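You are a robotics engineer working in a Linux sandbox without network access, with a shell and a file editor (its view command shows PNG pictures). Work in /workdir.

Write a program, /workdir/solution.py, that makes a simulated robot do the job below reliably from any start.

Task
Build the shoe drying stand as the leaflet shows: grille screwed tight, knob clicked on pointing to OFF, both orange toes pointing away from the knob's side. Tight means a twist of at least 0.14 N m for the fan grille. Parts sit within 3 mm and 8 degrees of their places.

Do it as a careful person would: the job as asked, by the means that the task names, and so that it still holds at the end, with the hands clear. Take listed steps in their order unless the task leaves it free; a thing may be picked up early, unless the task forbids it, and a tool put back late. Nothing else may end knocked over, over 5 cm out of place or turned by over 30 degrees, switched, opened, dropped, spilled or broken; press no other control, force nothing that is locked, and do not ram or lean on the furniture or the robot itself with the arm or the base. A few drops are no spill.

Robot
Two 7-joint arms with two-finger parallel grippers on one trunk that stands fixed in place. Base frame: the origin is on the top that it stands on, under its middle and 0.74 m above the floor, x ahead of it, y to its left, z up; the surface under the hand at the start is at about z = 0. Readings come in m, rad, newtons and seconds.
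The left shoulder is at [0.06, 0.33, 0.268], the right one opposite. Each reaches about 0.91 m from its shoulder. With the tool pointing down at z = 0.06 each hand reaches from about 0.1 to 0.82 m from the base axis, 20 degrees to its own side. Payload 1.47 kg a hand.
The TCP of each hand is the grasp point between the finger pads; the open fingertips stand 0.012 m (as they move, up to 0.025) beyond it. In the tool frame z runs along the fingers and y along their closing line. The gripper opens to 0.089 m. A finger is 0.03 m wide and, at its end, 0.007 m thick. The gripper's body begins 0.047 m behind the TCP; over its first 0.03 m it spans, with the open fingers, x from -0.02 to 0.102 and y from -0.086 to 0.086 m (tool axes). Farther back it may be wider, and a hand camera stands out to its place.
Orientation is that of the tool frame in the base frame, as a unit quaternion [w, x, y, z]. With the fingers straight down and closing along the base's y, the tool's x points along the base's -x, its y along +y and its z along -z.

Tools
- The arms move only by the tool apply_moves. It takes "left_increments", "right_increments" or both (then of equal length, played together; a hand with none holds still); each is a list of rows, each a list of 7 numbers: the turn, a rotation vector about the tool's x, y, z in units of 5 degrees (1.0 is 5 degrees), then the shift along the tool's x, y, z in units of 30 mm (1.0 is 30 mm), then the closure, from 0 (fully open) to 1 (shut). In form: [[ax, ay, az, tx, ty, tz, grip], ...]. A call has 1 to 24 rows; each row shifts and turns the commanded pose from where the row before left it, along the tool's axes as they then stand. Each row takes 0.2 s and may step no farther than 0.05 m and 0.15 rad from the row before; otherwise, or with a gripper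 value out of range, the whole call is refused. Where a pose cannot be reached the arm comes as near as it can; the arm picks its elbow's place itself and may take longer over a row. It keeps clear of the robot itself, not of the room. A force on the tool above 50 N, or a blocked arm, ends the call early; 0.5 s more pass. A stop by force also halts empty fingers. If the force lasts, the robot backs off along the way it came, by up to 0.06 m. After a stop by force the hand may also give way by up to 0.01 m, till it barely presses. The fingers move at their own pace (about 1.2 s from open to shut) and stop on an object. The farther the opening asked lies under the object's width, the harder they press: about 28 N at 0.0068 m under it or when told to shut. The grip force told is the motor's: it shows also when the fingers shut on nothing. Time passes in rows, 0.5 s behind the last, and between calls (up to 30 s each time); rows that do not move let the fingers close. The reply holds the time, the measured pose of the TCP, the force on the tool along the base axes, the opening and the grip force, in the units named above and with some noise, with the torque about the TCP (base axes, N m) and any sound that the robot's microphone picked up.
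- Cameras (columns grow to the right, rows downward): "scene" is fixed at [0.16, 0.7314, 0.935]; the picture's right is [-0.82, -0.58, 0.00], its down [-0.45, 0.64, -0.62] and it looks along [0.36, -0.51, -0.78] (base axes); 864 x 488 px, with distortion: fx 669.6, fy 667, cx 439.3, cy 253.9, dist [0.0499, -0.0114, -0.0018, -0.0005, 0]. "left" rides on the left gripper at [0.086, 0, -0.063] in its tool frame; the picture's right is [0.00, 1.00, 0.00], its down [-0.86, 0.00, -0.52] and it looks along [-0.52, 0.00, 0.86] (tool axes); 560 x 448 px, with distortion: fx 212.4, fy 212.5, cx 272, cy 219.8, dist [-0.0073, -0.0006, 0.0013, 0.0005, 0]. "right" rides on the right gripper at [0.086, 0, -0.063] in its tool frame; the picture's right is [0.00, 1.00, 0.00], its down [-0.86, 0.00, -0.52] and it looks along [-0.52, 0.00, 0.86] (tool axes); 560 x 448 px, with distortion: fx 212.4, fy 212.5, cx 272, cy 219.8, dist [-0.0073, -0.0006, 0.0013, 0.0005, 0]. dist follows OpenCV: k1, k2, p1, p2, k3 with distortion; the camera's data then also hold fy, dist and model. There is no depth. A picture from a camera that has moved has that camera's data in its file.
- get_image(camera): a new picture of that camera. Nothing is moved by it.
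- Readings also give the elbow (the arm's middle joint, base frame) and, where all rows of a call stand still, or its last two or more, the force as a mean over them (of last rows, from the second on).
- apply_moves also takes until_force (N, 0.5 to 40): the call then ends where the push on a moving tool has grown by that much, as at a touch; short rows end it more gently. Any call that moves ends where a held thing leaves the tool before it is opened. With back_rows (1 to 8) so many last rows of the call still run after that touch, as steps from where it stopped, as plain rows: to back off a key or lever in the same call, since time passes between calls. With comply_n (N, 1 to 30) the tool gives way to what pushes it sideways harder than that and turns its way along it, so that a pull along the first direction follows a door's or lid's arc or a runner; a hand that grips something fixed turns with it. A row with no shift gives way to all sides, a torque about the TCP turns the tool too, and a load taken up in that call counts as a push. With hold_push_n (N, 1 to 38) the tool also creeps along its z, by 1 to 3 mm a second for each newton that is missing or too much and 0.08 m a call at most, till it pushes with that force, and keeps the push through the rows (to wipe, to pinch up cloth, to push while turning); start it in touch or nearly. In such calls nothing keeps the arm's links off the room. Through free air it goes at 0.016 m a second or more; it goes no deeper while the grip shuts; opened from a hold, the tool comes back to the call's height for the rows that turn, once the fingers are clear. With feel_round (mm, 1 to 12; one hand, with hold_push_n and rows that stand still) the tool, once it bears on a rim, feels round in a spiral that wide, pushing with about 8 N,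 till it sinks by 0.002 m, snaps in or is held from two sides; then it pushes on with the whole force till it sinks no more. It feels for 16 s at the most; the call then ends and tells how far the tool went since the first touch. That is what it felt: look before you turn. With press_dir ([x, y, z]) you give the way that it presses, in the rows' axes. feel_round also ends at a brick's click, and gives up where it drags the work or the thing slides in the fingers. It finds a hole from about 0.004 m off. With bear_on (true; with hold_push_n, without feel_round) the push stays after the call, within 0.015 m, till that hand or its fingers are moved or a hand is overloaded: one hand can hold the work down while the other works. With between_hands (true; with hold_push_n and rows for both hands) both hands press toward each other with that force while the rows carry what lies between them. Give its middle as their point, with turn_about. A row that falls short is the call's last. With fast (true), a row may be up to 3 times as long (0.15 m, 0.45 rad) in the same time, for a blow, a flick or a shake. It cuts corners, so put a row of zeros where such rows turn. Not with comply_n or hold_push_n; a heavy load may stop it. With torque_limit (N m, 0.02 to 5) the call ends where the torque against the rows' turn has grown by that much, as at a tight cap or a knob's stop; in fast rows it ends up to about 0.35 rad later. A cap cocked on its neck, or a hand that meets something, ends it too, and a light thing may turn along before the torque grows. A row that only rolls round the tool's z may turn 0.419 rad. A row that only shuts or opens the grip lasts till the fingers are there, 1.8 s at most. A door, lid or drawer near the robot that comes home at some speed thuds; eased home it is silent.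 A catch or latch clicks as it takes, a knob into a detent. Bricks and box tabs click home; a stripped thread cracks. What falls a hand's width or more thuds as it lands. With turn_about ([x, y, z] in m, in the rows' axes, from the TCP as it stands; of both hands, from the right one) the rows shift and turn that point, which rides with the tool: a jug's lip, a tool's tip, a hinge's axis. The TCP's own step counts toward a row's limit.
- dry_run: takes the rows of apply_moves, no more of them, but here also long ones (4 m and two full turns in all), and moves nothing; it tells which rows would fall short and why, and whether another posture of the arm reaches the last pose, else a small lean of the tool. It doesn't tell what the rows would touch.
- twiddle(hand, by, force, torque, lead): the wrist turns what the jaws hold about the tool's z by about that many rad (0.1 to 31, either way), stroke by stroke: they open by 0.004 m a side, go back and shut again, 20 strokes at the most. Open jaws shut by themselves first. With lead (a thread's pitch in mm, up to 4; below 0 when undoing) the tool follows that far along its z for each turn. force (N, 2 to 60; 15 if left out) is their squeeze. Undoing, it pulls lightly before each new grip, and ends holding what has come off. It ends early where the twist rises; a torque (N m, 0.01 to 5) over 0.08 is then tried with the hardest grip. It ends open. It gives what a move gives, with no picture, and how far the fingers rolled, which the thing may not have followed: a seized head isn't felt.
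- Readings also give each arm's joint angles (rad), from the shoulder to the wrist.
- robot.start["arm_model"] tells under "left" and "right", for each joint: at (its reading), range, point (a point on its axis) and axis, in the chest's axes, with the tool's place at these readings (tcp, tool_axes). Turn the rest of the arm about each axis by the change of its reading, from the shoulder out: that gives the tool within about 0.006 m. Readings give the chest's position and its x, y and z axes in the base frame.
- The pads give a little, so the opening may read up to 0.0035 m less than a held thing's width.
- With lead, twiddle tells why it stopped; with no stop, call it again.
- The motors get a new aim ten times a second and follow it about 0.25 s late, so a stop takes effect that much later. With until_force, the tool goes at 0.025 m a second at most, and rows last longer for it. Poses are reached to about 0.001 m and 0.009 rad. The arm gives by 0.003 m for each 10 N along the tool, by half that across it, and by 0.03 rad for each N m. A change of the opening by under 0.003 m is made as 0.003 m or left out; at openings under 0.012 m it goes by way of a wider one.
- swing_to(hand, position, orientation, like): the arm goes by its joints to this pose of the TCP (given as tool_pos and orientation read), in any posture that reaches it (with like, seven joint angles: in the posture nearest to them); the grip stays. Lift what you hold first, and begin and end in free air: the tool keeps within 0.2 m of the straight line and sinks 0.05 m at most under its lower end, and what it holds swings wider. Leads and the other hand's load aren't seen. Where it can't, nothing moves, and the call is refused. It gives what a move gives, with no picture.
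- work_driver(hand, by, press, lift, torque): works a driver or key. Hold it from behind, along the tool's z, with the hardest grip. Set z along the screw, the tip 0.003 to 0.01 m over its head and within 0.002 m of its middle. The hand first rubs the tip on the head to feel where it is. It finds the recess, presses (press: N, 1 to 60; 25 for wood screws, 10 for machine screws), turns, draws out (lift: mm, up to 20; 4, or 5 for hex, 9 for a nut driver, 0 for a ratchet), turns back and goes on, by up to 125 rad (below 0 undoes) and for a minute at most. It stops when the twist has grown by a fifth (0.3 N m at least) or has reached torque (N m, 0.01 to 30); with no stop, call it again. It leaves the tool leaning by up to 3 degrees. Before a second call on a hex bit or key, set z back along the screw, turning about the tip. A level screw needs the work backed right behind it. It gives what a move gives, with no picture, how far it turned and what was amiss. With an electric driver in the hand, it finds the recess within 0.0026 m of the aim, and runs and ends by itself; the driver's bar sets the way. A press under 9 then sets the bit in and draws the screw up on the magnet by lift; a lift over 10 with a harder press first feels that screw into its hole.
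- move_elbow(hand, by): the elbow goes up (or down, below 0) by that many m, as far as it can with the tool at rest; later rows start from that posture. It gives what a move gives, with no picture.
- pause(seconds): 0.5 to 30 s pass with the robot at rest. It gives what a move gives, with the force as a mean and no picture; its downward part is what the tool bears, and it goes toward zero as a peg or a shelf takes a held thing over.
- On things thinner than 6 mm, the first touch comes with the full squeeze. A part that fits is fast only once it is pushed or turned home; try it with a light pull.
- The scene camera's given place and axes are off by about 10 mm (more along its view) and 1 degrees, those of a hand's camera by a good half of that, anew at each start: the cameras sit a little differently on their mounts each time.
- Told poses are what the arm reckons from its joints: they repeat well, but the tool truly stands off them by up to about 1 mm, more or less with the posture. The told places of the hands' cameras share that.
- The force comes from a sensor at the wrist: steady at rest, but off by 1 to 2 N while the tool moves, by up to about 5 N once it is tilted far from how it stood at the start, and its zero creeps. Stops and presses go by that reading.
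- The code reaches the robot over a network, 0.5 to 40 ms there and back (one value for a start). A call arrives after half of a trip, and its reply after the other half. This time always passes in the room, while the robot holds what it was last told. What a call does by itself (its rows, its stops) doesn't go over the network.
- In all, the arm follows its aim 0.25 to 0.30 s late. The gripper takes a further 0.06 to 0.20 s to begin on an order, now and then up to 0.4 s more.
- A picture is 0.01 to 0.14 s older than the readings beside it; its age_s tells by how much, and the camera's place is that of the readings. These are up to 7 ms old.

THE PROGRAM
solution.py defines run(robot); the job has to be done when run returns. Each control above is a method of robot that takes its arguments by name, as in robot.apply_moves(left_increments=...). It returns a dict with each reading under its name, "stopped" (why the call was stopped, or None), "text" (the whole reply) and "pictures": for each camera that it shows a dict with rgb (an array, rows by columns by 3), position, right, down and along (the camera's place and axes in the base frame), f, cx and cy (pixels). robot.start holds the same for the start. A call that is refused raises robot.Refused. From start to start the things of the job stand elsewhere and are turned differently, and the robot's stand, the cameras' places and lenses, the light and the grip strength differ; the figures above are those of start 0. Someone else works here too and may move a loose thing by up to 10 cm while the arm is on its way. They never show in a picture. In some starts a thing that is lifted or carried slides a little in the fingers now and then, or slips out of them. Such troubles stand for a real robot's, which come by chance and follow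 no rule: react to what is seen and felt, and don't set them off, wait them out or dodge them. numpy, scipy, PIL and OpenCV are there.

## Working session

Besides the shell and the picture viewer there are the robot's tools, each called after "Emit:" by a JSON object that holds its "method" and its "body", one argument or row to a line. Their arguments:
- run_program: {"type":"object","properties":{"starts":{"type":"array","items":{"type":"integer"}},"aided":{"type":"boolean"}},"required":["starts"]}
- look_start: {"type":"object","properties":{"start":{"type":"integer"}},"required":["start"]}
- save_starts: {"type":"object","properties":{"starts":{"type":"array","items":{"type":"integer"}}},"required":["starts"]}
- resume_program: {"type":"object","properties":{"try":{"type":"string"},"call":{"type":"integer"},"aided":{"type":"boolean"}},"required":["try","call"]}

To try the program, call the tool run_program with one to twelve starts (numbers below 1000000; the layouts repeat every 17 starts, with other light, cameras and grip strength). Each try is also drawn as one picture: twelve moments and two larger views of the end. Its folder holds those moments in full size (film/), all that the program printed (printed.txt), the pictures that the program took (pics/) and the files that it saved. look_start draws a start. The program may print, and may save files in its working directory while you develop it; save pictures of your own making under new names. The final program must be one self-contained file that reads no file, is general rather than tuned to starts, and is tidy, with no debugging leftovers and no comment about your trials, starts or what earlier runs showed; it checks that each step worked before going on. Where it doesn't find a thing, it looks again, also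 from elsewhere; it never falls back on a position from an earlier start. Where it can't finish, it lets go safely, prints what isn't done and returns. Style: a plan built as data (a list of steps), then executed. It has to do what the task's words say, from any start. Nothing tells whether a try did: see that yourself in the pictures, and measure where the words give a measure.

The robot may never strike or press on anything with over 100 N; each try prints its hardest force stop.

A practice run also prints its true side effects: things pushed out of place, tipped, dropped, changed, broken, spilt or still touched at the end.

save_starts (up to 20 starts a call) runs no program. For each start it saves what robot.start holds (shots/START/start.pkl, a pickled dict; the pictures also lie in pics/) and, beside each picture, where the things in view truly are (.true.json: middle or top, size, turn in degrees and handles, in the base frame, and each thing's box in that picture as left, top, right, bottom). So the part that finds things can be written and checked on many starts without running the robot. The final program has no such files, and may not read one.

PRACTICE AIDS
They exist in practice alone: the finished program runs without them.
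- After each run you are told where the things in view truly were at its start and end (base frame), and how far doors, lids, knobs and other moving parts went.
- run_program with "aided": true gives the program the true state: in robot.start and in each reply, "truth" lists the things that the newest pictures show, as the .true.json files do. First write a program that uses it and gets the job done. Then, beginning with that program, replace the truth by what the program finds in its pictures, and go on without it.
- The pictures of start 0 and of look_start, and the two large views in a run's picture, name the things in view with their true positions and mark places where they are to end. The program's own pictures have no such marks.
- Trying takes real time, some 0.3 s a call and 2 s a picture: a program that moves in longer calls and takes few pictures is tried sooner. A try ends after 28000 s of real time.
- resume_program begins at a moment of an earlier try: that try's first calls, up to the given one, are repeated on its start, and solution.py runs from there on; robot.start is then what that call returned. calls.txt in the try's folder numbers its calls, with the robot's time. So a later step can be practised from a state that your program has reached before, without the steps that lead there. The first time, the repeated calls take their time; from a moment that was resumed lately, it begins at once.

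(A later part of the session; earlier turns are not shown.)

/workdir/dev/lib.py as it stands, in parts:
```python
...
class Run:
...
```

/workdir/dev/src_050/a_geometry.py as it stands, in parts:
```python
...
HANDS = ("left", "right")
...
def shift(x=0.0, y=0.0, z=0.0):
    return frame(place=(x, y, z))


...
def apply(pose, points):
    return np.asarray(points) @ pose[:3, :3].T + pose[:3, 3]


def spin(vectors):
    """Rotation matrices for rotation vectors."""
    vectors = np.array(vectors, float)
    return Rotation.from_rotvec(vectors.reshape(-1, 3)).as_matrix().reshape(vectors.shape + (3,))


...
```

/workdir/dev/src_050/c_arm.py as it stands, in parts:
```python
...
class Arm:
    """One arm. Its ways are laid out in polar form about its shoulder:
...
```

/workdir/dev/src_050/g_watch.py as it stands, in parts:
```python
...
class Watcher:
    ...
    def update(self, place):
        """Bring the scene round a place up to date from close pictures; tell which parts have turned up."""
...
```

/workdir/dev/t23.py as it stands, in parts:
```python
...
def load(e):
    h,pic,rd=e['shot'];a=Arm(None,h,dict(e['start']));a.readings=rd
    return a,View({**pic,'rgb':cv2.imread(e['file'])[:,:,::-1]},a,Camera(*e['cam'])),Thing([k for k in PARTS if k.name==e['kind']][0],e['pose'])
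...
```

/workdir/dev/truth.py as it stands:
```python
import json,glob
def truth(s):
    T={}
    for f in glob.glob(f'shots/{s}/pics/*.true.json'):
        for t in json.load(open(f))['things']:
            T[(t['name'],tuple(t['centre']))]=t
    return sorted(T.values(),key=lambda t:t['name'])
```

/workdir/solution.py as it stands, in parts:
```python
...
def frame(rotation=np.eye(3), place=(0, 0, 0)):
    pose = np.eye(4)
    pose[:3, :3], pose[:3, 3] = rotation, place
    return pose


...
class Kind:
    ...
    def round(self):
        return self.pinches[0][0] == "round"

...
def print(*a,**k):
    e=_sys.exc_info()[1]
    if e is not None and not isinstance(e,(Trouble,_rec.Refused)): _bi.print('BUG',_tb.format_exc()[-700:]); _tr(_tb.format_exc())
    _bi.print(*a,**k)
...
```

Emit:
{"method": "run_program", "body": {
  "starts": [69,74],
  "aided": true
}}

```text
start 69: the program ran to its end; ended at 792 s after 489 calls; force stops 0; side effects: none; picture: runs/051_start69/film.png
truly, at the start (base frame, m): drying stand base middle [0.564, -0.054, 0.039], turned -91.0 degrees; long air duct middle [0.597, 0.277, 0.048], turned -13.0 degrees; long air duct middle [0.329, -0.096, 0.048], turned 147.0 degrees; long air duct middle [0.607, 0.366, 0.048], turned -63.0 degrees; long air duct middle [0.613, -0.374, 0.048], turned 39.0 degrees; short air duct middle [0.52, 0.186, 0.036], turned -15.0 degrees; shoe nozzle middle [0.383, 0.008, 0.029], turned 1.0 degrees; glove paddle middle [0.507, 0.296, 0.04], turned -89.0 degrees; short air duct middle [0.431, -0.462, 0.036], turned -151.0 degrees; shoe nozzle middle [0.39, -0.25, 0.029], turned -86.0 degrees; glove paddle middle [0.654, -0.284, 0.04], turned 70.0 degrees; fan wheel middle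 [0.756, -0.114, 0.017], turned 122.0 degrees; odor filter middle [0.621, 0.184, 0.023], turned 147.0 degrees; fan grille middle [0.406, 0.266, 0.011], turned 110.0 degrees; timer knob middle [0.501, -0.356, 0.009], turned 128.0 degrees
truly, at the end (base frame, m): drying stand base middle [0.563, -0.054, 0.039], turned -91.0 degrees; long air duct middle [0.611, 0.007, 0.1], turned -1.0 degrees; long air duct middle [0.52, -0.183, 0.1], turned 88.0 degrees; long air duct middle [0.526, 0.077, 0.1], turned -91.0 degrees; long air duct middle [0.607, -0.117, 0.1], turned -2.0 degrees; short air duct middle [0.61, 0.007, 0.168], turned -2.0 degrees; shoe nozzle middle [0.624, 0.006, 0.216], turned -92.0 degrees; glove paddle middle [0.526, 0.077, 0.172], turned -92.0 degrees; short air duct middle [0.607, -0.117, 0.168], turned -92.0 degrees; shoe nozzle middle [0.621, -0.117, 0.216], turned -92.0 degrees; glove paddle middle [0.519, -0.183, 0.172], turned 88.0 degrees; fan wheel middle [0.531, -0.053, 0.069], turned 123.0 degrees; odor filter middle [0.529, 0.019, 0.076], turned 89.0 degrees; fan grille middle [0.531, -0.053, 0.082], turned 25.0 degrees; timer knob middle [0.517, -0.122, 0.061], turned -91.0 degrees
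The stand is built.
CHECK worst 1.8 mm 1 deg
elbow 0.37 t=792 cpu 29s calls 488 pics 87

start 74: the program ran to its end; ended at 1051 s after 615 calls; force stops 0; side effects: none; picture: runs/051_start74/film.png
truly, at the start (base frame, m): drying stand base middle [0.612, 0.025, 0.039], turned -93.0 degrees; long air duct middle [0.504, 0.296, 0.048], turned 66.0 degrees; long air duct middle [0.779, -0.304, 0.048], turned 145.0 degrees; long air duct middle [0.356, 0.315, 0.048], turned 51.0 degrees; long air duct middle [0.859, -0.156, 0.048], turned -134.0 degrees; short air duct middle [0.453, 0.364, 0.036], turned 159.0 degrees; shoe nozzle middle [0.476, 0.153, 0.029], turned 21.0 degrees; glove paddle middle [0.655, 0.343, 0.04], turned 175.0 degrees; short air duct middle [0.807, -0.033, 0.036], turned 153.0 degrees; shoe nozzle middle [0.409, -0.225, 0.029], turned -82.0 degrees; glove paddle middle [0.683, -0.198, 0.04], turned -154.0 degrees; fan wheel middle [0.759, 0.142, 0.017], turned 41.0 degrees; odor filter middle [0.59, -0.288, 0.023], turned 122.0 degrees; fan grille middle [0.405, 0.03, 0.011], turned 74.0 degrees; timer knob middle [0.414, -0.09, 0.009], turned 171.0 degrees
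truly, at the end (base frame, m): drying stand base middle [0.59, 0.02, 0.039], turned -93.0 degrees; long air duct middle [0.556, 0.152, 0.1], turned 87.0 degrees; long air duct middle [0.544, -0.108, 0.1], turned 177.0 degrees; long air duct middle [0.634, -0.044, 0.1], turned 87.0 degrees; long air duct middle [0.639, 0.08, 0.1], turned -93.0 degrees; short air duct middle [0.639, 0.08, 0.168], turned 177.0 degrees; shoe nozzle middle [0.653, 0.08, 0.216], turned -93.0 degrees; glove paddle middle [0.556, 0.152, 0.172], turned 88.0 degrees; short air duct middle [0.633, -0.044, 0.168], turned -3.0 degrees; shoe nozzle middle [0.647, -0.045, 0.216], turned -93.0 degrees; glove paddle middle [0.544, -0.108, 0.172], turned -93.0 degrees; fan wheel middle [0.558, 0.021, 0.069], turned 35.0 degrees; odor filter middle [0.558, 0.094, 0.076], turned 87.0 degrees; fan grille middle [0.559, 0.021, 0.082], turned 115.0 degrees; timer knob middle [0.542, -0.048, 0.061], turned -91.0 degrees
Trouble at 'have the base within reach': the nozzle is not where it was
The stand is built.
CHECK worst 1.4 mm 2 deg
elbow 0.32 t=1052 cpu 117s calls 614 pics 112
```

```bash
cd /workdir; cat > dev/probe.py <<'EOF'
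def run(robot):
    print("\n".join(l[:260] for l in robot.start["text"].splitlines() if not l.startswith(("chest", "truth"))))
    robot.get_image(camera="scene")
EOF
cp dev/probe.py solution.py; ls runs/050_start69/pics | grep png | head -40 | tr '\n' ' '; python - <<'EOF'
import json,glob
for f in sorted(glob.glob('/workdir/runs/050_start69/pics/*.json'))[17:36]:
    j=json.load(open(f));print(f[-16:],j['position'],[round(x,2) for x in j['along']])
EOF
```

```text
000_left.png 000_right.png 000_scene.png 010_left.png 012_left.png 015_left.png 017_left.png 020_left.png 023_left.png 027_left.png 037_right.png 040_right.png 042_right.png 045_right.png 047_right.png 051_right.png 055_right.png 068_right.png 072_right.png 075_right.png 078_right.png 080_right.png 095_left.png 099_left.png 105_left.png 110_left.png 123_right.png 125_right.png 128_right.png 130_right.png 140_right.png 144_right.png 149_right.png 158_right.png 170_left.png 174_left.png 179_left.png 188_left.png 199_right.png 202_right.png s/068_right.json [0.8207, -0.0975, 0.1607] [-0.35, -0.1, -0.93]
s/072_right.json [0.68, -0.2005, 0.2634] [0.24, 0.46, -0.86]
s/075_right.json [0.7951, -0.1653, 0.2627] [-0.46, 0.24, -0.85]
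s/078_right.json [0.7596, -0.05, 0.264] [-0.24, -0.46, -0.86]
s/080_right.json [0.6441, -0.0845, 0.2634] [0.46, -0.24, -0.86]
cs/095_left.json [0.7901, -0.0837, 0.1773] [-0.17, 0.1, -0.98]
cs/099_left.json [0.789, -0.0834, 0.1352] [-0.17, 0.1, -0.98]
cs/105_left.json [0.2763, -0.0478, 0.1721] [-0.09, 0.17, -0.98]
cs/110_left.json [0.3202, 0.0029, 0.1826] [-0.09, 0.15, -0.98]
s/123_right.json [0.1372, -0.0272, 0.2634] [0.48, 0.17, -0.86]
s/125_right.json [0.1914, 0.0807, 0.263] [0.17, -0.49, -0.86]
s/128_right.json [0.2999, 0.0279, 0.2628] [-0.49, -0.17, -0.85]
s/130_right.json [0.2464, -0.0812, 0.2629] [-0.17, 0.49, -0.85]
s/140_right.json [0.3329, 0.1095, 0.148] [-0.26, -0.44, -0.86]
s/144_right.json [0.3346, 0.1107, 0.1105] [-0.26, -0.45, -0.85]
s/149_right.json [0.5988, -0.0014, 0.211] [-0.41, -0.32, -0.85]
s/158_right.json [0.5989, -0.0011, 0.1988] [-0.42, -0.32, -0.85]
cs/170_left.json [0.4472, 0.3399, 0.1277] [-0.26, -0.45, -0.86]
cs/174_left.json [0.4485, 0.3399, 0.0914] [-0.26, -0.45, -0.86]
```

Emit:
{"method": "resume_program", "body": {
  "try": "050_start69",
  "call": 109
}}

```text
start 69: the program ran to its end; ended at 215 s after 1 calls; force stops 1, the hardest at 190 N; side effects: none; picture: runs/052_start69/film.png
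truly, at the start (base frame, m): drying stand base middle [0.564, -0.054, 0.039], turned -91.0 degrees; long air duct middle [0.597, 0.277, 0.048], turned -13.0 degrees; long air duct middle [0.329, -0.096, 0.048], turned 147.0 degrees; long air duct middle [0.607, 0.366, 0.048], turned -63.0 degrees; long air duct middle [0.613, -0.374, 0.048], turned 39.0 degrees; short air duct middle [0.52, 0.186, 0.036], turned -15.0 degrees; shoe nozzle middle [0.383, 0.008, 0.029], turned 1.0 degrees; glove paddle middle [0.507, 0.296, 0.04], turned -89.0 degrees; short air duct middle [0.431, -0.462, 0.036], turned -151.0 degrees; shoe nozzle middle [0.39, -0.25, 0.029], turned -86.0 degrees; glove paddle middle [0.654, -0.284, 0.04], turned 70.0 degrees; fan wheel middle [0.756, -0.114, 0.017], turned 122.0 degrees; odor filter middle [0.621, 0.184, 0.023], turned 147.0 degrees; fan grille middle [0.406, 0.266, 0.011], turned 110.0 degrees; timer knob middle [0.501, -0.356, 0.009], turned 128.0 degrees
truly, at the end (base frame, m): drying stand base middle [0.564, -0.054, 0.039], turned -91.0 degrees; long air duct middle [0.597, 0.277, 0.048], turned -13.0 degrees; long air duct middle [0.329, -0.096, 0.048], turned 147.0 degrees; long air duct middle [0.607, 0.366, 0.048], turned -63.0 degrees; long air duct middle [0.613, -0.374, 0.048], turned 39.0 degrees; short air duct middle [0.52, 0.186, 0.036], turned -15.0 degrees; shoe nozzle middle [0.383, 0.008, 0.029], turned 1.0 degrees; glove paddle middle [0.507, 0.296, 0.04], turned -89.0 degrees; short air duct middle [0.431, -0.462, 0.036], turned -151.0 degrees; shoe nozzle middle [0.39, -0.25, 0.029], turned -86.0 degrees; glove paddle middle [0.654, -0.284, 0.04], turned 70.0 degrees; fan wheel middle [0.291, 0.037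, 0.017], turned 112.0 degrees; odor filter middle [0.621, 0.184, 0.023], turned 147.0 degrees; fan grille middle [0.406, 0.266, 0.011], turned 110.0 degrees; timer knob middle [0.501, -0.356, 0.009], turned 128.0 degrees
clock: 215.4
left_tool_pos: [0.1867, 0.6024, 0.3604]
left_orientation: [0.0, 0.853, 0.522, 0.001]
left_ft_force: [-0.2, 0.3, -0.2]
left_torque: [-0.04, -0.03, 0.0]
left_opening: 0.0279
left_grip_force: 0.0
left_joint angles: [-0.26, -0.756, -0.55, 2.176, -0.368, 1.637, 0.394]
left_elbow: [-0.11, 0.3128, 0.512]
right_tool_pos: [0.5133, -0.2501, 0.3802]
right_orientation: [0.0, -0.574, 0.819, -0.001]
right_ft_force: [0.0, -0.2, -0.1]
right_torque: [0.05, 0.02, 0.0]
right_opening: 0.0279
right_grip_force: 0.1
right_joint angles: [0.112, -0.047, 0.059, 1.658, 0.003, 1.529, 2.091]
right_elbow: [0.0978, -0.3229, 0.5629]
stops so far: 1, the hardest at 190 N
```

Emit:
{"method": "resume_program", "body": {
  "try": "050_start69",
  "call": 85
}}

```text
start 69: the program ran to its end; ended at 170 s after 1 calls; force stops 0; side effects: sd fan is still touched; picture: runs/053_start69/film.png
truly, at the start (base frame, m): drying stand base middle [0.564, -0.054, 0.039], turned -91.0 degrees; long air duct middle [0.597, 0.277, 0.048], turned -13.0 degrees; long air duct middle [0.329, -0.096, 0.048], turned 147.0 degrees; long air duct middle [0.607, 0.366, 0.048], turned -63.0 degrees; long air duct middle [0.613, -0.374, 0.048], turned 39.0 degrees; short air duct middle [0.52, 0.186, 0.036], turned -15.0 degrees; shoe nozzle middle [0.383, 0.008, 0.029], turned 1.0 degrees; glove paddle middle [0.507, 0.296, 0.04], turned -89.0 degrees; short air duct middle [0.431, -0.462, 0.036], turned -151.0 degrees; shoe nozzle middle [0.39, -0.25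, 0.029], turned -86.0 degrees; glove paddle middle [0.654, -0.284, 0.04], turned 70.0 degrees; fan wheel middle [0.756, -0.114, 0.017], turned 122.0 degrees; odor filter middle [0.621, 0.184, 0.023], turned 147.0 degrees; fan grille middle [0.406, 0.266, 0.011], turned 110.0 degrees; timer knob middle [0.501, -0.356, 0.009], turned 128.0 degrees
truly, at the end (base frame, m): drying stand base middle [0.564, -0.054, 0.039], turned -91.0 degrees; long air duct middle [0.597, 0.277, 0.048], turned -13.0 degrees; long air duct middle [0.329, -0.096, 0.048], turned 147.0 degrees; long air duct middle [0.607, 0.366, 0.048], turned -63.0 degrees; long air duct middle [0.613, -0.374, 0.048], turned 39.0 degrees; short air duct middle [0.52, 0.186, 0.036], turned -15.0 degrees; shoe nozzle middle [0.383, 0.008, 0.029], turned 1.0 degrees; glove paddle middle [0.507, 0.296, 0.04], turned -89.0 degrees; short air duct middle [0.431, -0.462, 0.036], turned -151.0 degrees; shoe nozzle middle [0.39, -0.25, 0.029], turned -86.0 degrees; glove paddle middle [0.654, -0.284, 0.04], turned 70.0 degrees; fan wheel middle [0.25, -0.001, 0.025], turned 90.0 degrees; odor filter middle [0.621, 0.184, 0.023], turned 147.0 degrees; fan grille middle [0.406, 0.266, 0.011], turned 110.0 degrees; timer knob middle [0.501, -0.356, 0.009], turned 128.0 degrees
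clock: 169.9
left_tool_pos: [0.2473, 0.0045, 0.0543]
left_orientation: [0.088, 0.85, -0.497, 0.148]
left_ft_force: [-1.3, -0.5, -0.5]
left_torque: [0.03, -0.16, 0.04]
left_opening: 0.0137
left_grip_force: 27.9
left_joint angles: [0.932, -0.037, 0.171, 2.862, 0.225, -0.031, -0.183]
left_elbow: [0.077, 0.2918, 0.563]
right_tool_pos: [0.1866, -0.6008, 0.3611]
right_orientation: [0.001, 0.888, 0.46, 0.0]
right_ft_force: [0.0, -0.5, -0.1]
right_torque: [0.07, 0.02, 0.0]
right_opening: 0.0279
right_grip_force: 0.1
right_joint angles: [-1.023, -0.602, -0.075, 2.199, -0.044, 1.543, -2.04]
right_elbow: [-0.0082, -0.2269, 0.5389]
left joints allow a turn about the tool's z of: [3.316, -3.491]
```

Emit:
{"method": "resume_program", "body": {
  "try": "050_start69",
  "call": 91
}}

```text
start 69: the program ran to its end; ended at 178 s after 1 calls; force stops 1, the hardest at 190 N; side effects: none; picture: runs/054_start69/film.png
truly, at the start (base frame, m): drying stand base middle [0.564, -0.054, 0.039], turned -91.0 degrees; long air duct middle [0.597, 0.277, 0.048], turned -13.0 degrees; long air duct middle [0.329, -0.096, 0.048], turned 147.0 degrees; long air duct middle [0.607, 0.366, 0.048], turned -63.0 degrees; long air duct middle [0.613, -0.374, 0.048], turned 39.0 degrees; short air duct middle [0.52, 0.186, 0.036], turned -15.0 degrees; shoe nozzle middle [0.383, 0.008, 0.029], turned 1.0 degrees; glove paddle middle [0.507, 0.296, 0.04], turned -89.0 degrees; short air duct middle [0.431, -0.462, 0.036], turned -151.0 degrees; shoe nozzle middle [0.39, -0.25, 0.029], turned -86.0 degrees; glove paddle middle [0.654, -0.284, 0.04], turned 70.0 degrees; fan wheel middle [0.756, -0.114, 0.017], turned 122.0 degrees; odor filter middle [0.621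, 0.184, 0.023], turned 147.0 degrees; fan grille middle [0.406, 0.266, 0.011], turned 110.0 degrees; timer knob middle [0.501, -0.356, 0.009], turned 128.0 degrees
truly, at the end (base frame, m): drying stand base middle [0.564, -0.054, 0.039], turned -91.0 degrees; long air duct middle [0.597, 0.277, 0.048], turned -13.0 degrees; long air duct middle [0.329, -0.096, 0.048], turned 147.0 degrees; long air duct middle [0.607, 0.366, 0.048], turned -63.0 degrees; long air duct middle [0.613, -0.374, 0.048], turned 39.0 degrees; short air duct middle [0.52, 0.186, 0.036], turned -15.0 degrees; shoe nozzle middle [0.383, 0.008, 0.029], turned 1.0 degrees; glove paddle middle [0.507, 0.296, 0.04], turned -89.0 degrees; short air duct middle [0.431, -0.462, 0.036], turned -151.0 degrees; shoe nozzle middle [0.39, -0.25, 0.029], turned -86.0 degrees; glove paddle middle [0.654, -0.284, 0.04], turned 70.0 degrees; fan wheel middle [0.291, 0.037, 0.017], turned 112.0 degrees; odor filter middle [0.621, 0.184, 0.023], turned 147.0 degrees; fan grille middle [0.406, 0.266, 0.011], turned 110.0 degrees; timer knob middle [0.501, -0.356, 0.009], turned 128.0 degrees; leaflet middle [0.811, 0.349, 0.133], turned -91.0 degrees
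clock: 178.5
left_tool_pos: [0.5129, 0.2505, 0.3796]
left_orientation: [0.002, 0.995, -0.104, -0.002]
left_ft_force: [0.2, 0.0, 0.0]
left_torque: [0.0, -0.01, 0.0]
left_opening: 0.0279
left_grip_force: 0.0
left_joint angles: [0.408, -0.045, -0.229, 1.655, -0.007, 1.534, -0.026]
left_elbow: [0.099, 0.3258, 0.563]
right_tool_pos: [0.186, -0.6011, 0.361]
right_orientation: [0.002, 0.888, 0.46, 0.0]
right_ft_force: [0.0, -0.4, -0.1]
right_torque: [0.05, 0.03, -0.01]
right_opening: 0.0279
right_grip_force: 0.1
right_joint angles: [-1.021, -0.604, -0.079, 2.199, -0.044, 1.541, -2.042]
right_elbow: [-0.0082, -0.2269, 0.5389]
left joints allow a turn about the tool's z of: [2.967, -2.967]
stops so far: 1, the hardest at 190 N
```

Emit:
{"method": "resume_program", "body": {
  "try": "050_start69",
  "call": 86
}}

```text
start 69: the program ran to its end; ended at 172 s after 1 calls; force stops 1, the hardest at 190 N; side effects: sd fan is still touched; picture: runs/055_start69/film.png
truly, at the start (base frame, m): drying stand base middle [0.564, -0.054, 0.039], turned -91.0 degrees; long air duct middle [0.597, 0.277, 0.048], turned -13.0 degrees; long air duct middle [0.329, -0.096, 0.048], turned 147.0 degrees; long air duct middle [0.607, 0.366, 0.048], turned -63.0 degrees; long air duct middle [0.613, -0.374, 0.048], turned 39.0 degrees; short air duct middle [0.52, 0.186, 0.036], turned -15.0 degrees; shoe nozzle middle [0.383, 0.008, 0.029], turned 1.0 degrees; glove paddle middle [0.507, 0.296, 0.04], turned -89.0 degrees; short air duct middle [0.431, -0.462, 0.036], turned -151.0 degrees; shoe nozzle middle [0.39, -0.25, 0.029], turned -86.0 degrees; glove paddle middle [0.654, -0.284, 0.04], turned 70.0 degrees; fan wheel middle [0.756, -0.114, 0.017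], turned 122.0 degrees; odor filter middle [0.621, 0.184, 0.023], turned 147.0 degrees; fan grille middle [0.406, 0.266, 0.011], turned 110.0 degrees; timer knob middle [0.501, -0.356, 0.009], turned 128.0 degrees
truly, at the end (base frame, m): drying stand base middle [0.564, -0.054, 0.039], turned -91.0 degrees; long air duct middle [0.597, 0.277, 0.048], turned -13.0 degrees; long air duct middle [0.329, -0.096, 0.048], turned 147.0 degrees; long air duct middle [0.607, 0.366, 0.048], turned -63.0 degrees; long air duct middle [0.613, -0.374, 0.048], turned 39.0 degrees; short air duct middle [0.52, 0.186, 0.036], turned -15.0 degrees; shoe nozzle middle [0.383, 0.008, 0.029], turned 1.0 degrees; glove paddle middle [0.507, 0.296, 0.04], turned -89.0 degrees; short air duct middle [0.431, -0.462, 0.036], turned -151.0 degrees; shoe nozzle middle [0.39, -0.25, 0.029], turned -86.0 degrees; glove paddle middle [0.654, -0.284, 0.04], turned 70.0 degrees; fan wheel middle [0.232, 0.01, 0.021], turned 103.0 degrees; odor filter middle [0.621, 0.184, 0.023], turned 147.0 degrees; fan grille middle [0.406, 0.266, 0.011], turned 110.0 degrees; timer knob middle [0.501, -0.356, 0.009], turned 128.0 degrees
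clock: 171.7
left_tool_pos: [0.2149, 0.0043, 0.0506]
left_orientation: [0.079, 0.807, -0.564, 0.156]
left_ft_force: [-27.2, -13.0, 2.5]
left_torque: [1.27, -2.28, 0.76]
left_opening: 0.0137
left_grip_force: 27.7
left_joint angles: [0.785, -0.063, 0.358, 2.918, 0.014, -0.068, -0.086]
left_elbow: [0.068, 0.2948, 0.564]
right_tool_pos: [0.1857, -0.601, 0.3602]
right_orientation: [0.0, 0.888, 0.46, 0.0]
right_ft_force: [-0.4, -0.5, -0.5]
right_torque: [0.07, -0.02, -0.01]
right_opening: 0.0279
right_grip_force: 0.1
right_joint angles: [-1.023, -0.602, -0.077, 2.199, -0.044, 1.541, -2.04]
right_elbow: [-0.0082, -0.2279, 0.5389]
left joints allow a turn about the tool's z of: [3.84, -3.84]
stops so far: 1, the hardest at 190 N
stopped in row 7 (left hand): the force on the tool passed its limit at 190 N (the readings are from after the stop); the commanded pose is now the measured one
```

```bash
cd /workdir; ls runs/055_start69/* runs/053_start69/pics; python - <<'EOF'
import cv2,glob,numpy as np
ims=[cv2.imread(sorted(glob.glob(f'/workdir/runs/{r}_start69/pics/*scene.png'))[-1]) for r in('053','055')]
cv2.imwrite('/tmp/a.png',cv2.resize(np.hstack([i[:,400:] for i in ims]),None,fx=2,fy=2,interpolation=cv2.INTER_CUBIC))
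EOF
cd dev; python - <<'EOF'
from lib import *
R=Run('051_start69');print(R.start['arm_model']['left'])
EOF
```

```text
runs/055_start69/calls.txt
runs/055_start69/film.png
runs/055_start69/printed.txt
runs/055_start69/solution.py

runs/053_start69/pics:
108_scene.json
108_scene.png

runs/055_start69/film:
00_168s.png
01_168s.png
02_168s.png
03_172s.png
04_172s.png
05_172s.png
06_172s.png
07_172s.png
08_172s.png
09_172s.png
10_172s.png
11_172s.png

runs/055_start69/pics:
110_scene.json
110_scene.png
{'at': [0.96639, -0.64909, -0.35535, 2.16299, -0.21206, 1.5961, -2.46842], 'range': [[-3.05433, 3.05433], [-2.02458, 2.05949], [-3.05433, 3.05433], [-0.05236, 3.15905], [-3.05433, 3.05433], [-1.65806, 3.10669], [-3.05433, 3.05433]], 'point': [[0.06, 0.33, 0.0], [0.06, 0.33, 0.0], [-0.0406, 0.4757, 0.2335], [-0.0033, 0.4538, 0.2632], [0.273, 0.2543, 0.3477], [0.273, 0.2543, 0.3477], [0.3324, 0.2069, 0.2507]], 'axis': [[0.0, 0.0, -1.0], [0.8228, 0.5683, 0.0], [0.3435, -0.4973, -0.7967], [0.6138, 0.7609, -0.2103], [-0.7815, 0.6234, -0.0254], [0.6236, 0.7817, 0.0001], [-0.0002, 0.0001, 1.0]], 'slides': [False, False, False, False, False, False, False], 'tcp': [0.3324, 0.2069, 0.1009], 'tool_axes': [[-1.0, 0.0001, -0.0002], [0.0001, 1.0, -0.0001], [0.0002, -0.0001, -1.0]]}
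```

View /tmp/a.png

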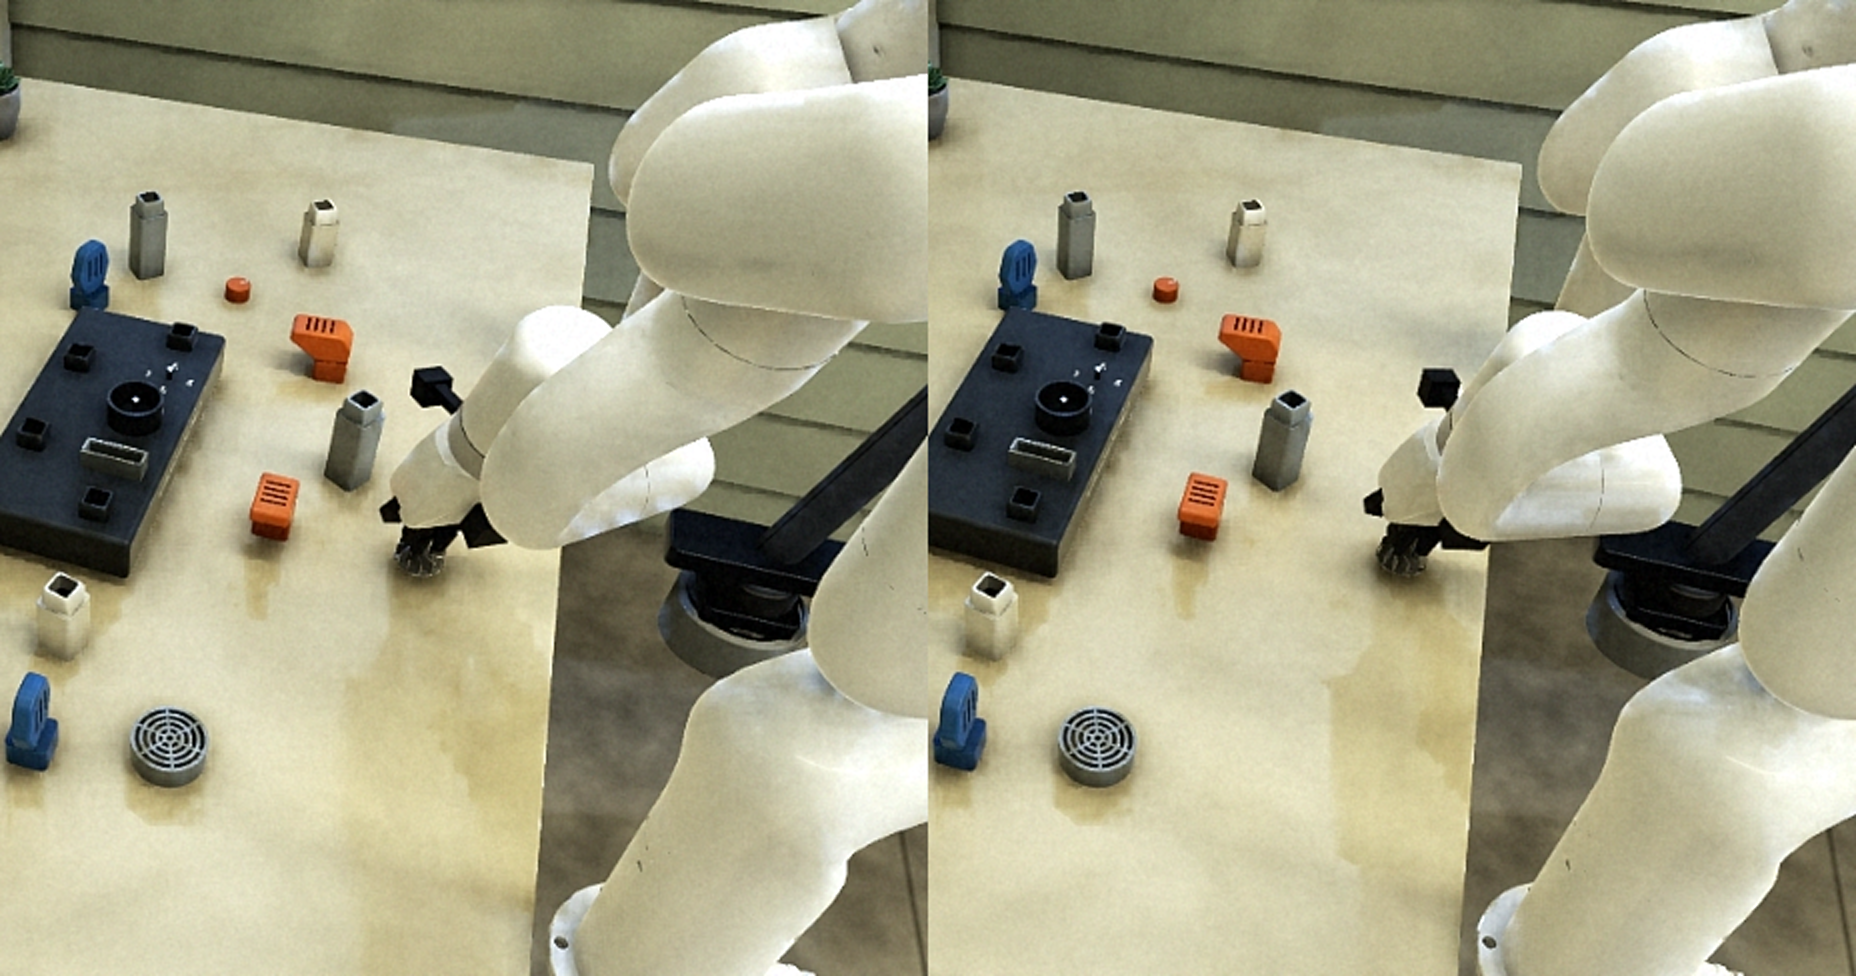

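```bash
cd /workdir; cat > dev/probe2.py <<'EOF'


def run(robot):
    np.set_printoptions(suppress=True, precision=3, linewidth=170)
    r = dict(robot.start)
    def pose(r):
        w, x, y, z = r["left_orientation"]
        return frame(Rotation.from_quat([x, y, z, w]).as_matrix(), r["left_tool_pos"])
    def show(tag, r):
        print(tag, r["clock"], r["left_tool_pos"], r["left_joint angles"], r["left_ft_force"], (r["stopped"] or "")[:90])
    show("start", r)
    down = pose(r)[:3, :3].T @ [0, 0, -1]
    print(robot.dry_run(left_increments=[[0, 0, 0, *(down * 0.0017 / 0.03), 1]] * 7)["text"][:400])
    for i in range(7):
        r = robot.apply_moves(left_increments=[[0, 0, 0, *(down * 0.0017 / 0.03), 1]], until_force=3)
        show(i, r)
        if r["stopped"]:
            break
EOF
cat src/*.py dev/probe2.py > solution.py
```

```text
(no output)
```

Emit:
{"method": "resume_program", "body": {
  "try": "050_start69",
  "call": 85
}}

```text
start 69: the program ran to its end; ended at 172 s after 4 calls; force stops 1, the hardest at 257 N; side effects: sd fan is still touched; sd fan does not stay where it was left; picture: runs/056_start69/film.png
truly, at the start (base frame, m): drying stand base middle [0.564, -0.054, 0.039], turned -91.0 degrees; long air duct middle [0.597, 0.277, 0.048], turned -13.0 degrees; long air duct middle [0.329, -0.096, 0.048], turned 147.0 degrees; long air duct middle [0.607, 0.366, 0.048], turned -63.0 degrees; long air duct middle [0.613, -0.374, 0.048], turned 39.0 degrees; short air duct middle [0.52, 0.186, 0.036], turned -15.0 degrees; shoe nozzle middle [0.383, 0.008, 0.029], turned 1.0 degrees; glove paddle middle [0.507, 0.296, 0.04], turned -89.0 degrees; short air duct middle [0.431, -0.462, 0.036], turned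 -151.0 degrees; shoe nozzle middle [0.39, -0.25, 0.029], turned -86.0 degrees; glove paddle middle [0.654, -0.284, 0.04], turned 70.0 degrees; fan wheel middle [0.756, -0.114, 0.017], turned 122.0 degrees; odor filter middle [0.621, 0.184, 0.023], turned 147.0 degrees; fan grille middle [0.406, 0.266, 0.011], turned 110.0 degrees; timer knob middle [0.501, -0.356, 0.009], turned 128.0 degrees
truly, at the end (base frame, m): drying stand base middle [0.564, -0.054, 0.039], turned -91.0 degrees; long air duct middle [0.597, 0.277, 0.048], turned -13.0 degrees; long air duct middle [0.329, -0.096, 0.048], turned 147.0 degrees; long air duct middle [0.607, 0.366, 0.048], turned -63.0 degrees; long air duct middle [0.613, -0.374, 0.048], turned 39.0 degrees; short air duct middle [0.52, 0.186, 0.036], turned -15.0 degrees; shoe nozzle middle [0.383, 0.008, 0.029], turned 1.0 degrees; glove paddle middle [0.507, 0.296, 0.04], turned -89.0 degrees; short air duct middle [0.431, -0.462, 0.036], turned -151.0 degrees; shoe nozzle middle [0.39, -0.25, 0.029], turned -86.0 degrees; glove paddle middle [0.654, -0.284, 0.04], turned 70.0 degrees; fan wheel middle [0.242, 0.015, 0.017], turned 101.0 degrees; odor filter middle [0.621, 0.184, 0.023], turned 147.0 degrees; fan grille middle [0.406, 0.266, 0.011], turned 110.0 degrees; timer knob middle [0.501, -0.356, 0.009], turned 128.0 degrees
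start 169.9 [0.2473, 0.0045, 0.0543] [0.932, -0.037, 0.171, 2.862, 0.225, -0.031, -0.183] [-1.3, -0.5, -0.5] 
every row is in reach
0 170.6 [0.2508, 0.0079, 0.0516] [0.916, -0.028, 0.171, 2.864, 0.209, -0.04, -0.169] [5.7, 5.0, -1.1] 
1 171.4 [0.2186, -0.0182, 0.0603] [0.834, -0.044, 0.337, 2.861, 0.091, -0.049, -0.063] [-23.3, -19.3, 11.3] 
2 172.2 [0.2413, 0.0222, 0.0447] [0.892, -0.044, 0.201, 2.915, 0.192, -0.065, -0.124] [5.0, 4.6, 5.2] stopped in row 1 (left hand): the force on the tool passed its limit at 257 N (the reading
```

```bash
cd /workdir/dev; cat > sing.py <<'EOF'
from lib import *
def jac(model,q):
    T=np.eye(4);A=[];P=[]
    for at,p,a,x in zip(model['at'],model['point'],model['axis'],q):
        A.append(T[:3,:3]@a);P.append(apply(T,p))
        T=T@shift(*p)@frame(spin(np.array(a)*(x-at)))@shift(*-np.array(p))
    tcp=apply(T,model['tcp']);A=np.array(A)
    return np.r_[np.cross(A,tcp-np.array(P)).T,A.T*.3],T@frame(np.array(model['tool_axes']).T,model['tcp'])
def sig(model,q): return np.linalg.svd(jac(model,q)[0],compute_uv=False)[-1]
if __name__=='__main__':
    rows=[]
    for f in sorted(glob.glob('/workdir/runs/0[2-5]*/rec.pkl')):
        st,L=pickle.load(open(f,'rb'))
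        if 'arm_model' not in st or 'left' not in st.get('pictures',{}): continue
        arms={h:Arm(None,h,dict(st)) for h in HANDS}
        for i,(n,kw,r) in enumerate(L):
            if isinstance(r,str) or n!='apply_moves': continue
            h='left' if 'left_increments' in kw else 'right';q=r[h+'_joint angles'];arms[h].readings.update(r)
            rows.append((f.split('/')[-2],i+1,h,q,sig(st['arm_model'][h],q) if abs(q[5])<.9 or i%10==0 else np.nan,np.hypot(*r[h+'_ft_force'][:2]),arms[h].here,bool(set(kw)&{'hold_push_n','comply_n'}),(r['stopped'] or '')[-60:],r[h+'_grip_force']))
    pickle.dump((rows,st),open('sing.pkl','wb'))
EOF
time python sing.py; cat > t43.py <<'EOF'
from sing import *
rows,st=pickle.load(open('sing.pkl','rb'));st=Run('051_start69').start
print('69:',sig(st['arm_model']['left'],[0.932, -0.037, 0.171, 2.862, 0.225, -0.031, -0.183]))
s=np.array([r[4] for r in rows]);print(len(rows),np.histogram(s[np.isfinite(s)],[0,.01,.02,.03,.04,.05,.07,.1,.2,1]))
for r in sorted((r for r in rows if r[4]<.045),key=lambda r:r[4])[:45]: print(r[0],r[1],r[2][0],np.array(r[3]),'%.3f'%r[4],'F %.1f'%r[5],r[6],r[8][:0])
EOF
python t43.py
```

```text
69: 0.011294783442671666
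53854 (array([    7,    75,   342,   415,   563,  1434,  4167, 12714,     0]), array([0.  , 0.01, 0.02, 0.03, 0.04, 0.05, 0.07, 0.1 , 0.2 , 1.  ]))
051_start74 161 r [ 1.11 -0.02  0.04  2.33  2.63 -0.16 -2.55] 0.002 F 0.3 [  0.46  59.31   0.16   0.08 -40.16   0.59] 
038_start130 299 l [ 1.   -0.04  0.27  2.92  0.53 -0.14 -0.31] 0.006 F 1.3 [  0.36 -63.45   0.05   1.27 -22.83   3.57] 
038_start130 298 l [ 1.   -0.04  0.27  2.92  0.53 -0.14 -0.31] 0.006 F 1.3 [  0.36 -63.45   0.05   1.18 -22.89   3.57] 
051_start74 159 r [ 1.04 -0.    0.07  2.33  2.79 -0.11 -2.74] 0.007 F 0.4 [  0.46  59.27   0.15   0.77 -40.82   0.81] 
026_start14 77 l [-0.39  0.01  1.16  2.72 -0.26  0.07  0.24] 0.008 F 0.1 [  0.42 -46.45   0.07   1.18 -20.06   1.92] 
021_start14 77 l [-0.6   0.05  1.33  2.71 -0.41  0.08  0.35] 0.008 F 0.3 [  0.42 -46.36   0.07   0.8  -19.82   1.87] 
031_start116 318 r [-0.27  0.07 -0.31  2.64 -0.25 -0.11  0.2 ] 0.009 F 0.4 [  0.48 -30.53   0.11  -0.89 -31.34   0.66] 
046_start139 210 r [-0.04  0.1   0.61  2.7   1.74 -0.07 -1.18] 0.010 F 1.8 [  0.35  19.3    0.03   3.6  -19.82 -20.58] 
044_start137 753 r [ 1.53 -0.1  -0.43  2.62  0.95 -0.08 -0.93] 0.010 F 0.2 [  0.48  54.13   0.17   3.97 -38.24   5.84] 
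026_start13 153 r [ 0.65  0.2   0.53  2.51  1.15 -0.16 -1.08] 0.010 F 0.3 [  0.48  56.6    0.08   1.63 -30.03   3.17] 
026_start13 154 r [ 0.66  0.2   0.52  2.51  1.15 -0.16 -1.07] 0.010 F 0.5 [  0.48  56.72   0.08   1.62 -30.18   3.05] 
038_start130 297 l [ 0.96 -0.09  0.31  2.92  0.55 -0.12 -0.33] 0.010 F 1.2 [  0.36 -63.41   0.06   1.07 -23.3    3.11] 
023_start6 110 r [ 1.27  0.08 -0.07  2.32  2.08 -0.1  -1.96] 0.011 F 0.5 [  0.5   58.3    0.15   1.3  -40.     1.7 ] 
024_start3 349 r [-0.25 -0.02  1.44  2.68  0.04  0.46 -0.04] 0.011 F 0.6 [ 0.35 67.42  0.04 -0.06 -0.1   0.82] 
020_start13 163 r [ 1.09  0.19  0.1   2.44  1.45 -0.09 -1.34] 0.011 F 0.7 [  0.48  56.72   0.08   1.41 -30.01   3.42] 
020_start13 164 r [ 1.09  0.19  0.1   2.44  1.45 -0.09 -1.34] 0.011 F 0.4 [  0.48  56.72   0.08   1.41 -30.01   3.42] 
026_start13 152 r [ 0.83  0.15  0.34  2.53  1.07 -0.12 -0.99] 0.011 F 1.4 [  0.48  56.89   0.09   1.75 -30.38   3.14] 
046_start139 233 r [ 0.1   0.08  0.47  2.7   1.76 -0.06 -1.19] 0.011 F 0.6 [  0.35  19.43   0.03   3.37 -20.1  -20.48] 
024_start3 264 r [-0.48 -0.07  1.66  2.67  0.15  0.46 -0.01] 0.011 F 0.5 [ 0.35 66.02  0.04 -0.11 -0.35 -5.86] 
024_start3 350 r [-0.25  0.04  1.42  2.67 -0.09  0.46  0.05] 0.012 F 4.2 [ 0.35 67.48  0.04 -0.06 -0.1   0.75] 
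026_start13 150 r [ 1.1   0.04 -0.03  2.61  0.49 -0.04 -0.47] 0.012 F 0.6 [  0.48  56.77   0.11   1.42 -30.27   3.53] 
020_start13 160 r [ 1.38  0.04 -0.29  2.61  0.54 -0.03 -0.51] 0.013 F 0.8 [  0.48  56.8    0.12   1.48 -30.09   3.39] 
022_start6 110 r [ 1.4  -0.03 -0.26  2.7   0.28 -0.23 -0.21] 0.013 F 0.3 [  0.48  60.89   0.15  -0.65 -39.99  -0.99] 
020_start13 162 r [ 1.18  0.15  0.    2.5   1.23 -0.07 -1.12] 0.013 F 0.4 [  0.48  56.76   0.09   1.38 -30.01   3.37] 
046_start139 232 r [ 0.37  0.04  0.12  2.77  0.03 -0.02  0.48] 0.013 F 0.6 [  0.41  28.09   0.05   0.36 -20.28 -29.14] 
046_start139 209 r [ 0.29  0.04  0.21  2.76  0.06 -0.02  0.45] 0.014 F 0.2 [  0.41  27.88   0.05   0.62 -20.11 -29.05] 
048_start115 188 r [ 0.21  0.13  0.92  2.62  0.98 -0.14 -0.97] 0.014 F 0.9 [  0.46  54.94   0.09   3.01 -29.99   5.36] 
024_start3 241 r [-0.53 -0.07  1.71  2.63  0.13  0.5  -0.06] 0.014 F 0.5 [ 0.36 66.23  0.05 -0.22 -0.13 -2.06] 
046_start143 493 l [-0.58 -0.    1.2   2.53  3.02  0.09 -3.03] 0.014 F 0.5 [  0.41 -34.38   0.09  -1.21 -39.82  -1.95] 
046_start143 492 l [-0.58 -0.01  1.2   2.53  3.02  0.09 -3.03] 0.015 F 0.4 [  0.41 -34.45   0.09  -1.09 -39.94  -1.76] 
043_start67 156 r [ 0.65  0.11  0.36  2.63  0.13 -0.12 -0.19] 0.015 F 0.4 [  0.48  56.78   0.09   1.56 -30.13   3.26] 
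043_start132 163 r [ 0.74  0.03  0.32  2.61  0.43 -0.03 -0.43] 0.015 F 0.9 [  0.48  56.73   0.12   1.87 -29.86   3.41] 
026_start14 72 l [-0.43  0.1   1.11  2.69 -0.69  0.08  0.57] 0.015 F 0.5 [  0.42 -46.59   0.07   0.63 -20.07   2.2 ] 
021_start13 145 l [ 0.24  0.07  0.76  2.38  2.83 -0.02 -2.9 ] 0.015 F 1.6 [  0.45 -54.92   0.11  -3.28 -39.76  -5.35] 
044_start67 194 r [ 0.64  0.11  0.37  2.63  0.13 -0.11 -0.18] 0.016 F 0.4 [  0.48  56.9    0.09   1.62 -29.72   2.81] 
021_start13 125 r [-0.15 -0.17  0.17  2.79 -1.61 -0.01  1.63] 0.016 F 0.6 [  0.37  12.59   0.09  -6.68 -28.89 -12.12] 
048_start152 159 r [ 0.59  0.12  0.47  2.62  0.37 -0.13 -0.4 ] 0.016 F 1.1 [  0.48  56.79   0.09   1.89 -30.39   3.57] 
021_start16 138 r [ 0.56  0.11  0.45  2.63  0.17 -0.12 -0.22] 0.016 F 0.4 [  0.48  56.71   0.09   2.01 -30.08   3.33] 
021_start13 150 l [ 0.69 -0.07  0.44  2.49  2.06 -0.03 -1.98] 0.016 F 1.8 [  0.45 -55.07   0.15  -3.64 -40.15  -5.16] 
034_start40 122 r [ 1.68 -0.1  -0.52  2.76  0.48 -0.25 -0.42] 0.016 F 0.7 [  0.46  59.54   0.15   0.12 -39.8    0.74] 
029_start118 204 r [ 0.48  0.11  0.5   2.63  0.03 -0.1  -0.11] 0.016 F 0.7 [  0.48  56.74   0.1    2.26 -29.72   3.13] 
043_start133 89 l [ 0.6   0.14  0.08  2.7  -0.62 -0.06  0.49] 0.016 F 0.6 [  0.42 -46.4    0.04  -0.02 -20.43  -0.01] 
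021_start16 209 r [-2.79  0.15  2.66  2.27 -1.12 -0.08  0.99] 0.016 F 0.2 [  0.58   0.55   0.36  -0.98 -59.99  -0.42] 
043_start132 165 r [ 0.64  0.14  0.44  2.61  0.51 -0.13 -0.51] 0.016 F 0.8 [  0.48  56.78   0.09   1.84 -29.86   3.36] 
021_start14 72 l [-0.44  0.11  1.11  2.69 -0.69  0.08  0.56] 0.016 F 0.0 [  0.42 -46.41   0.06   0.11 -20.01   1.77] 
real	0m18.542s
user	0m18.310s
sys	0m0.204s
```

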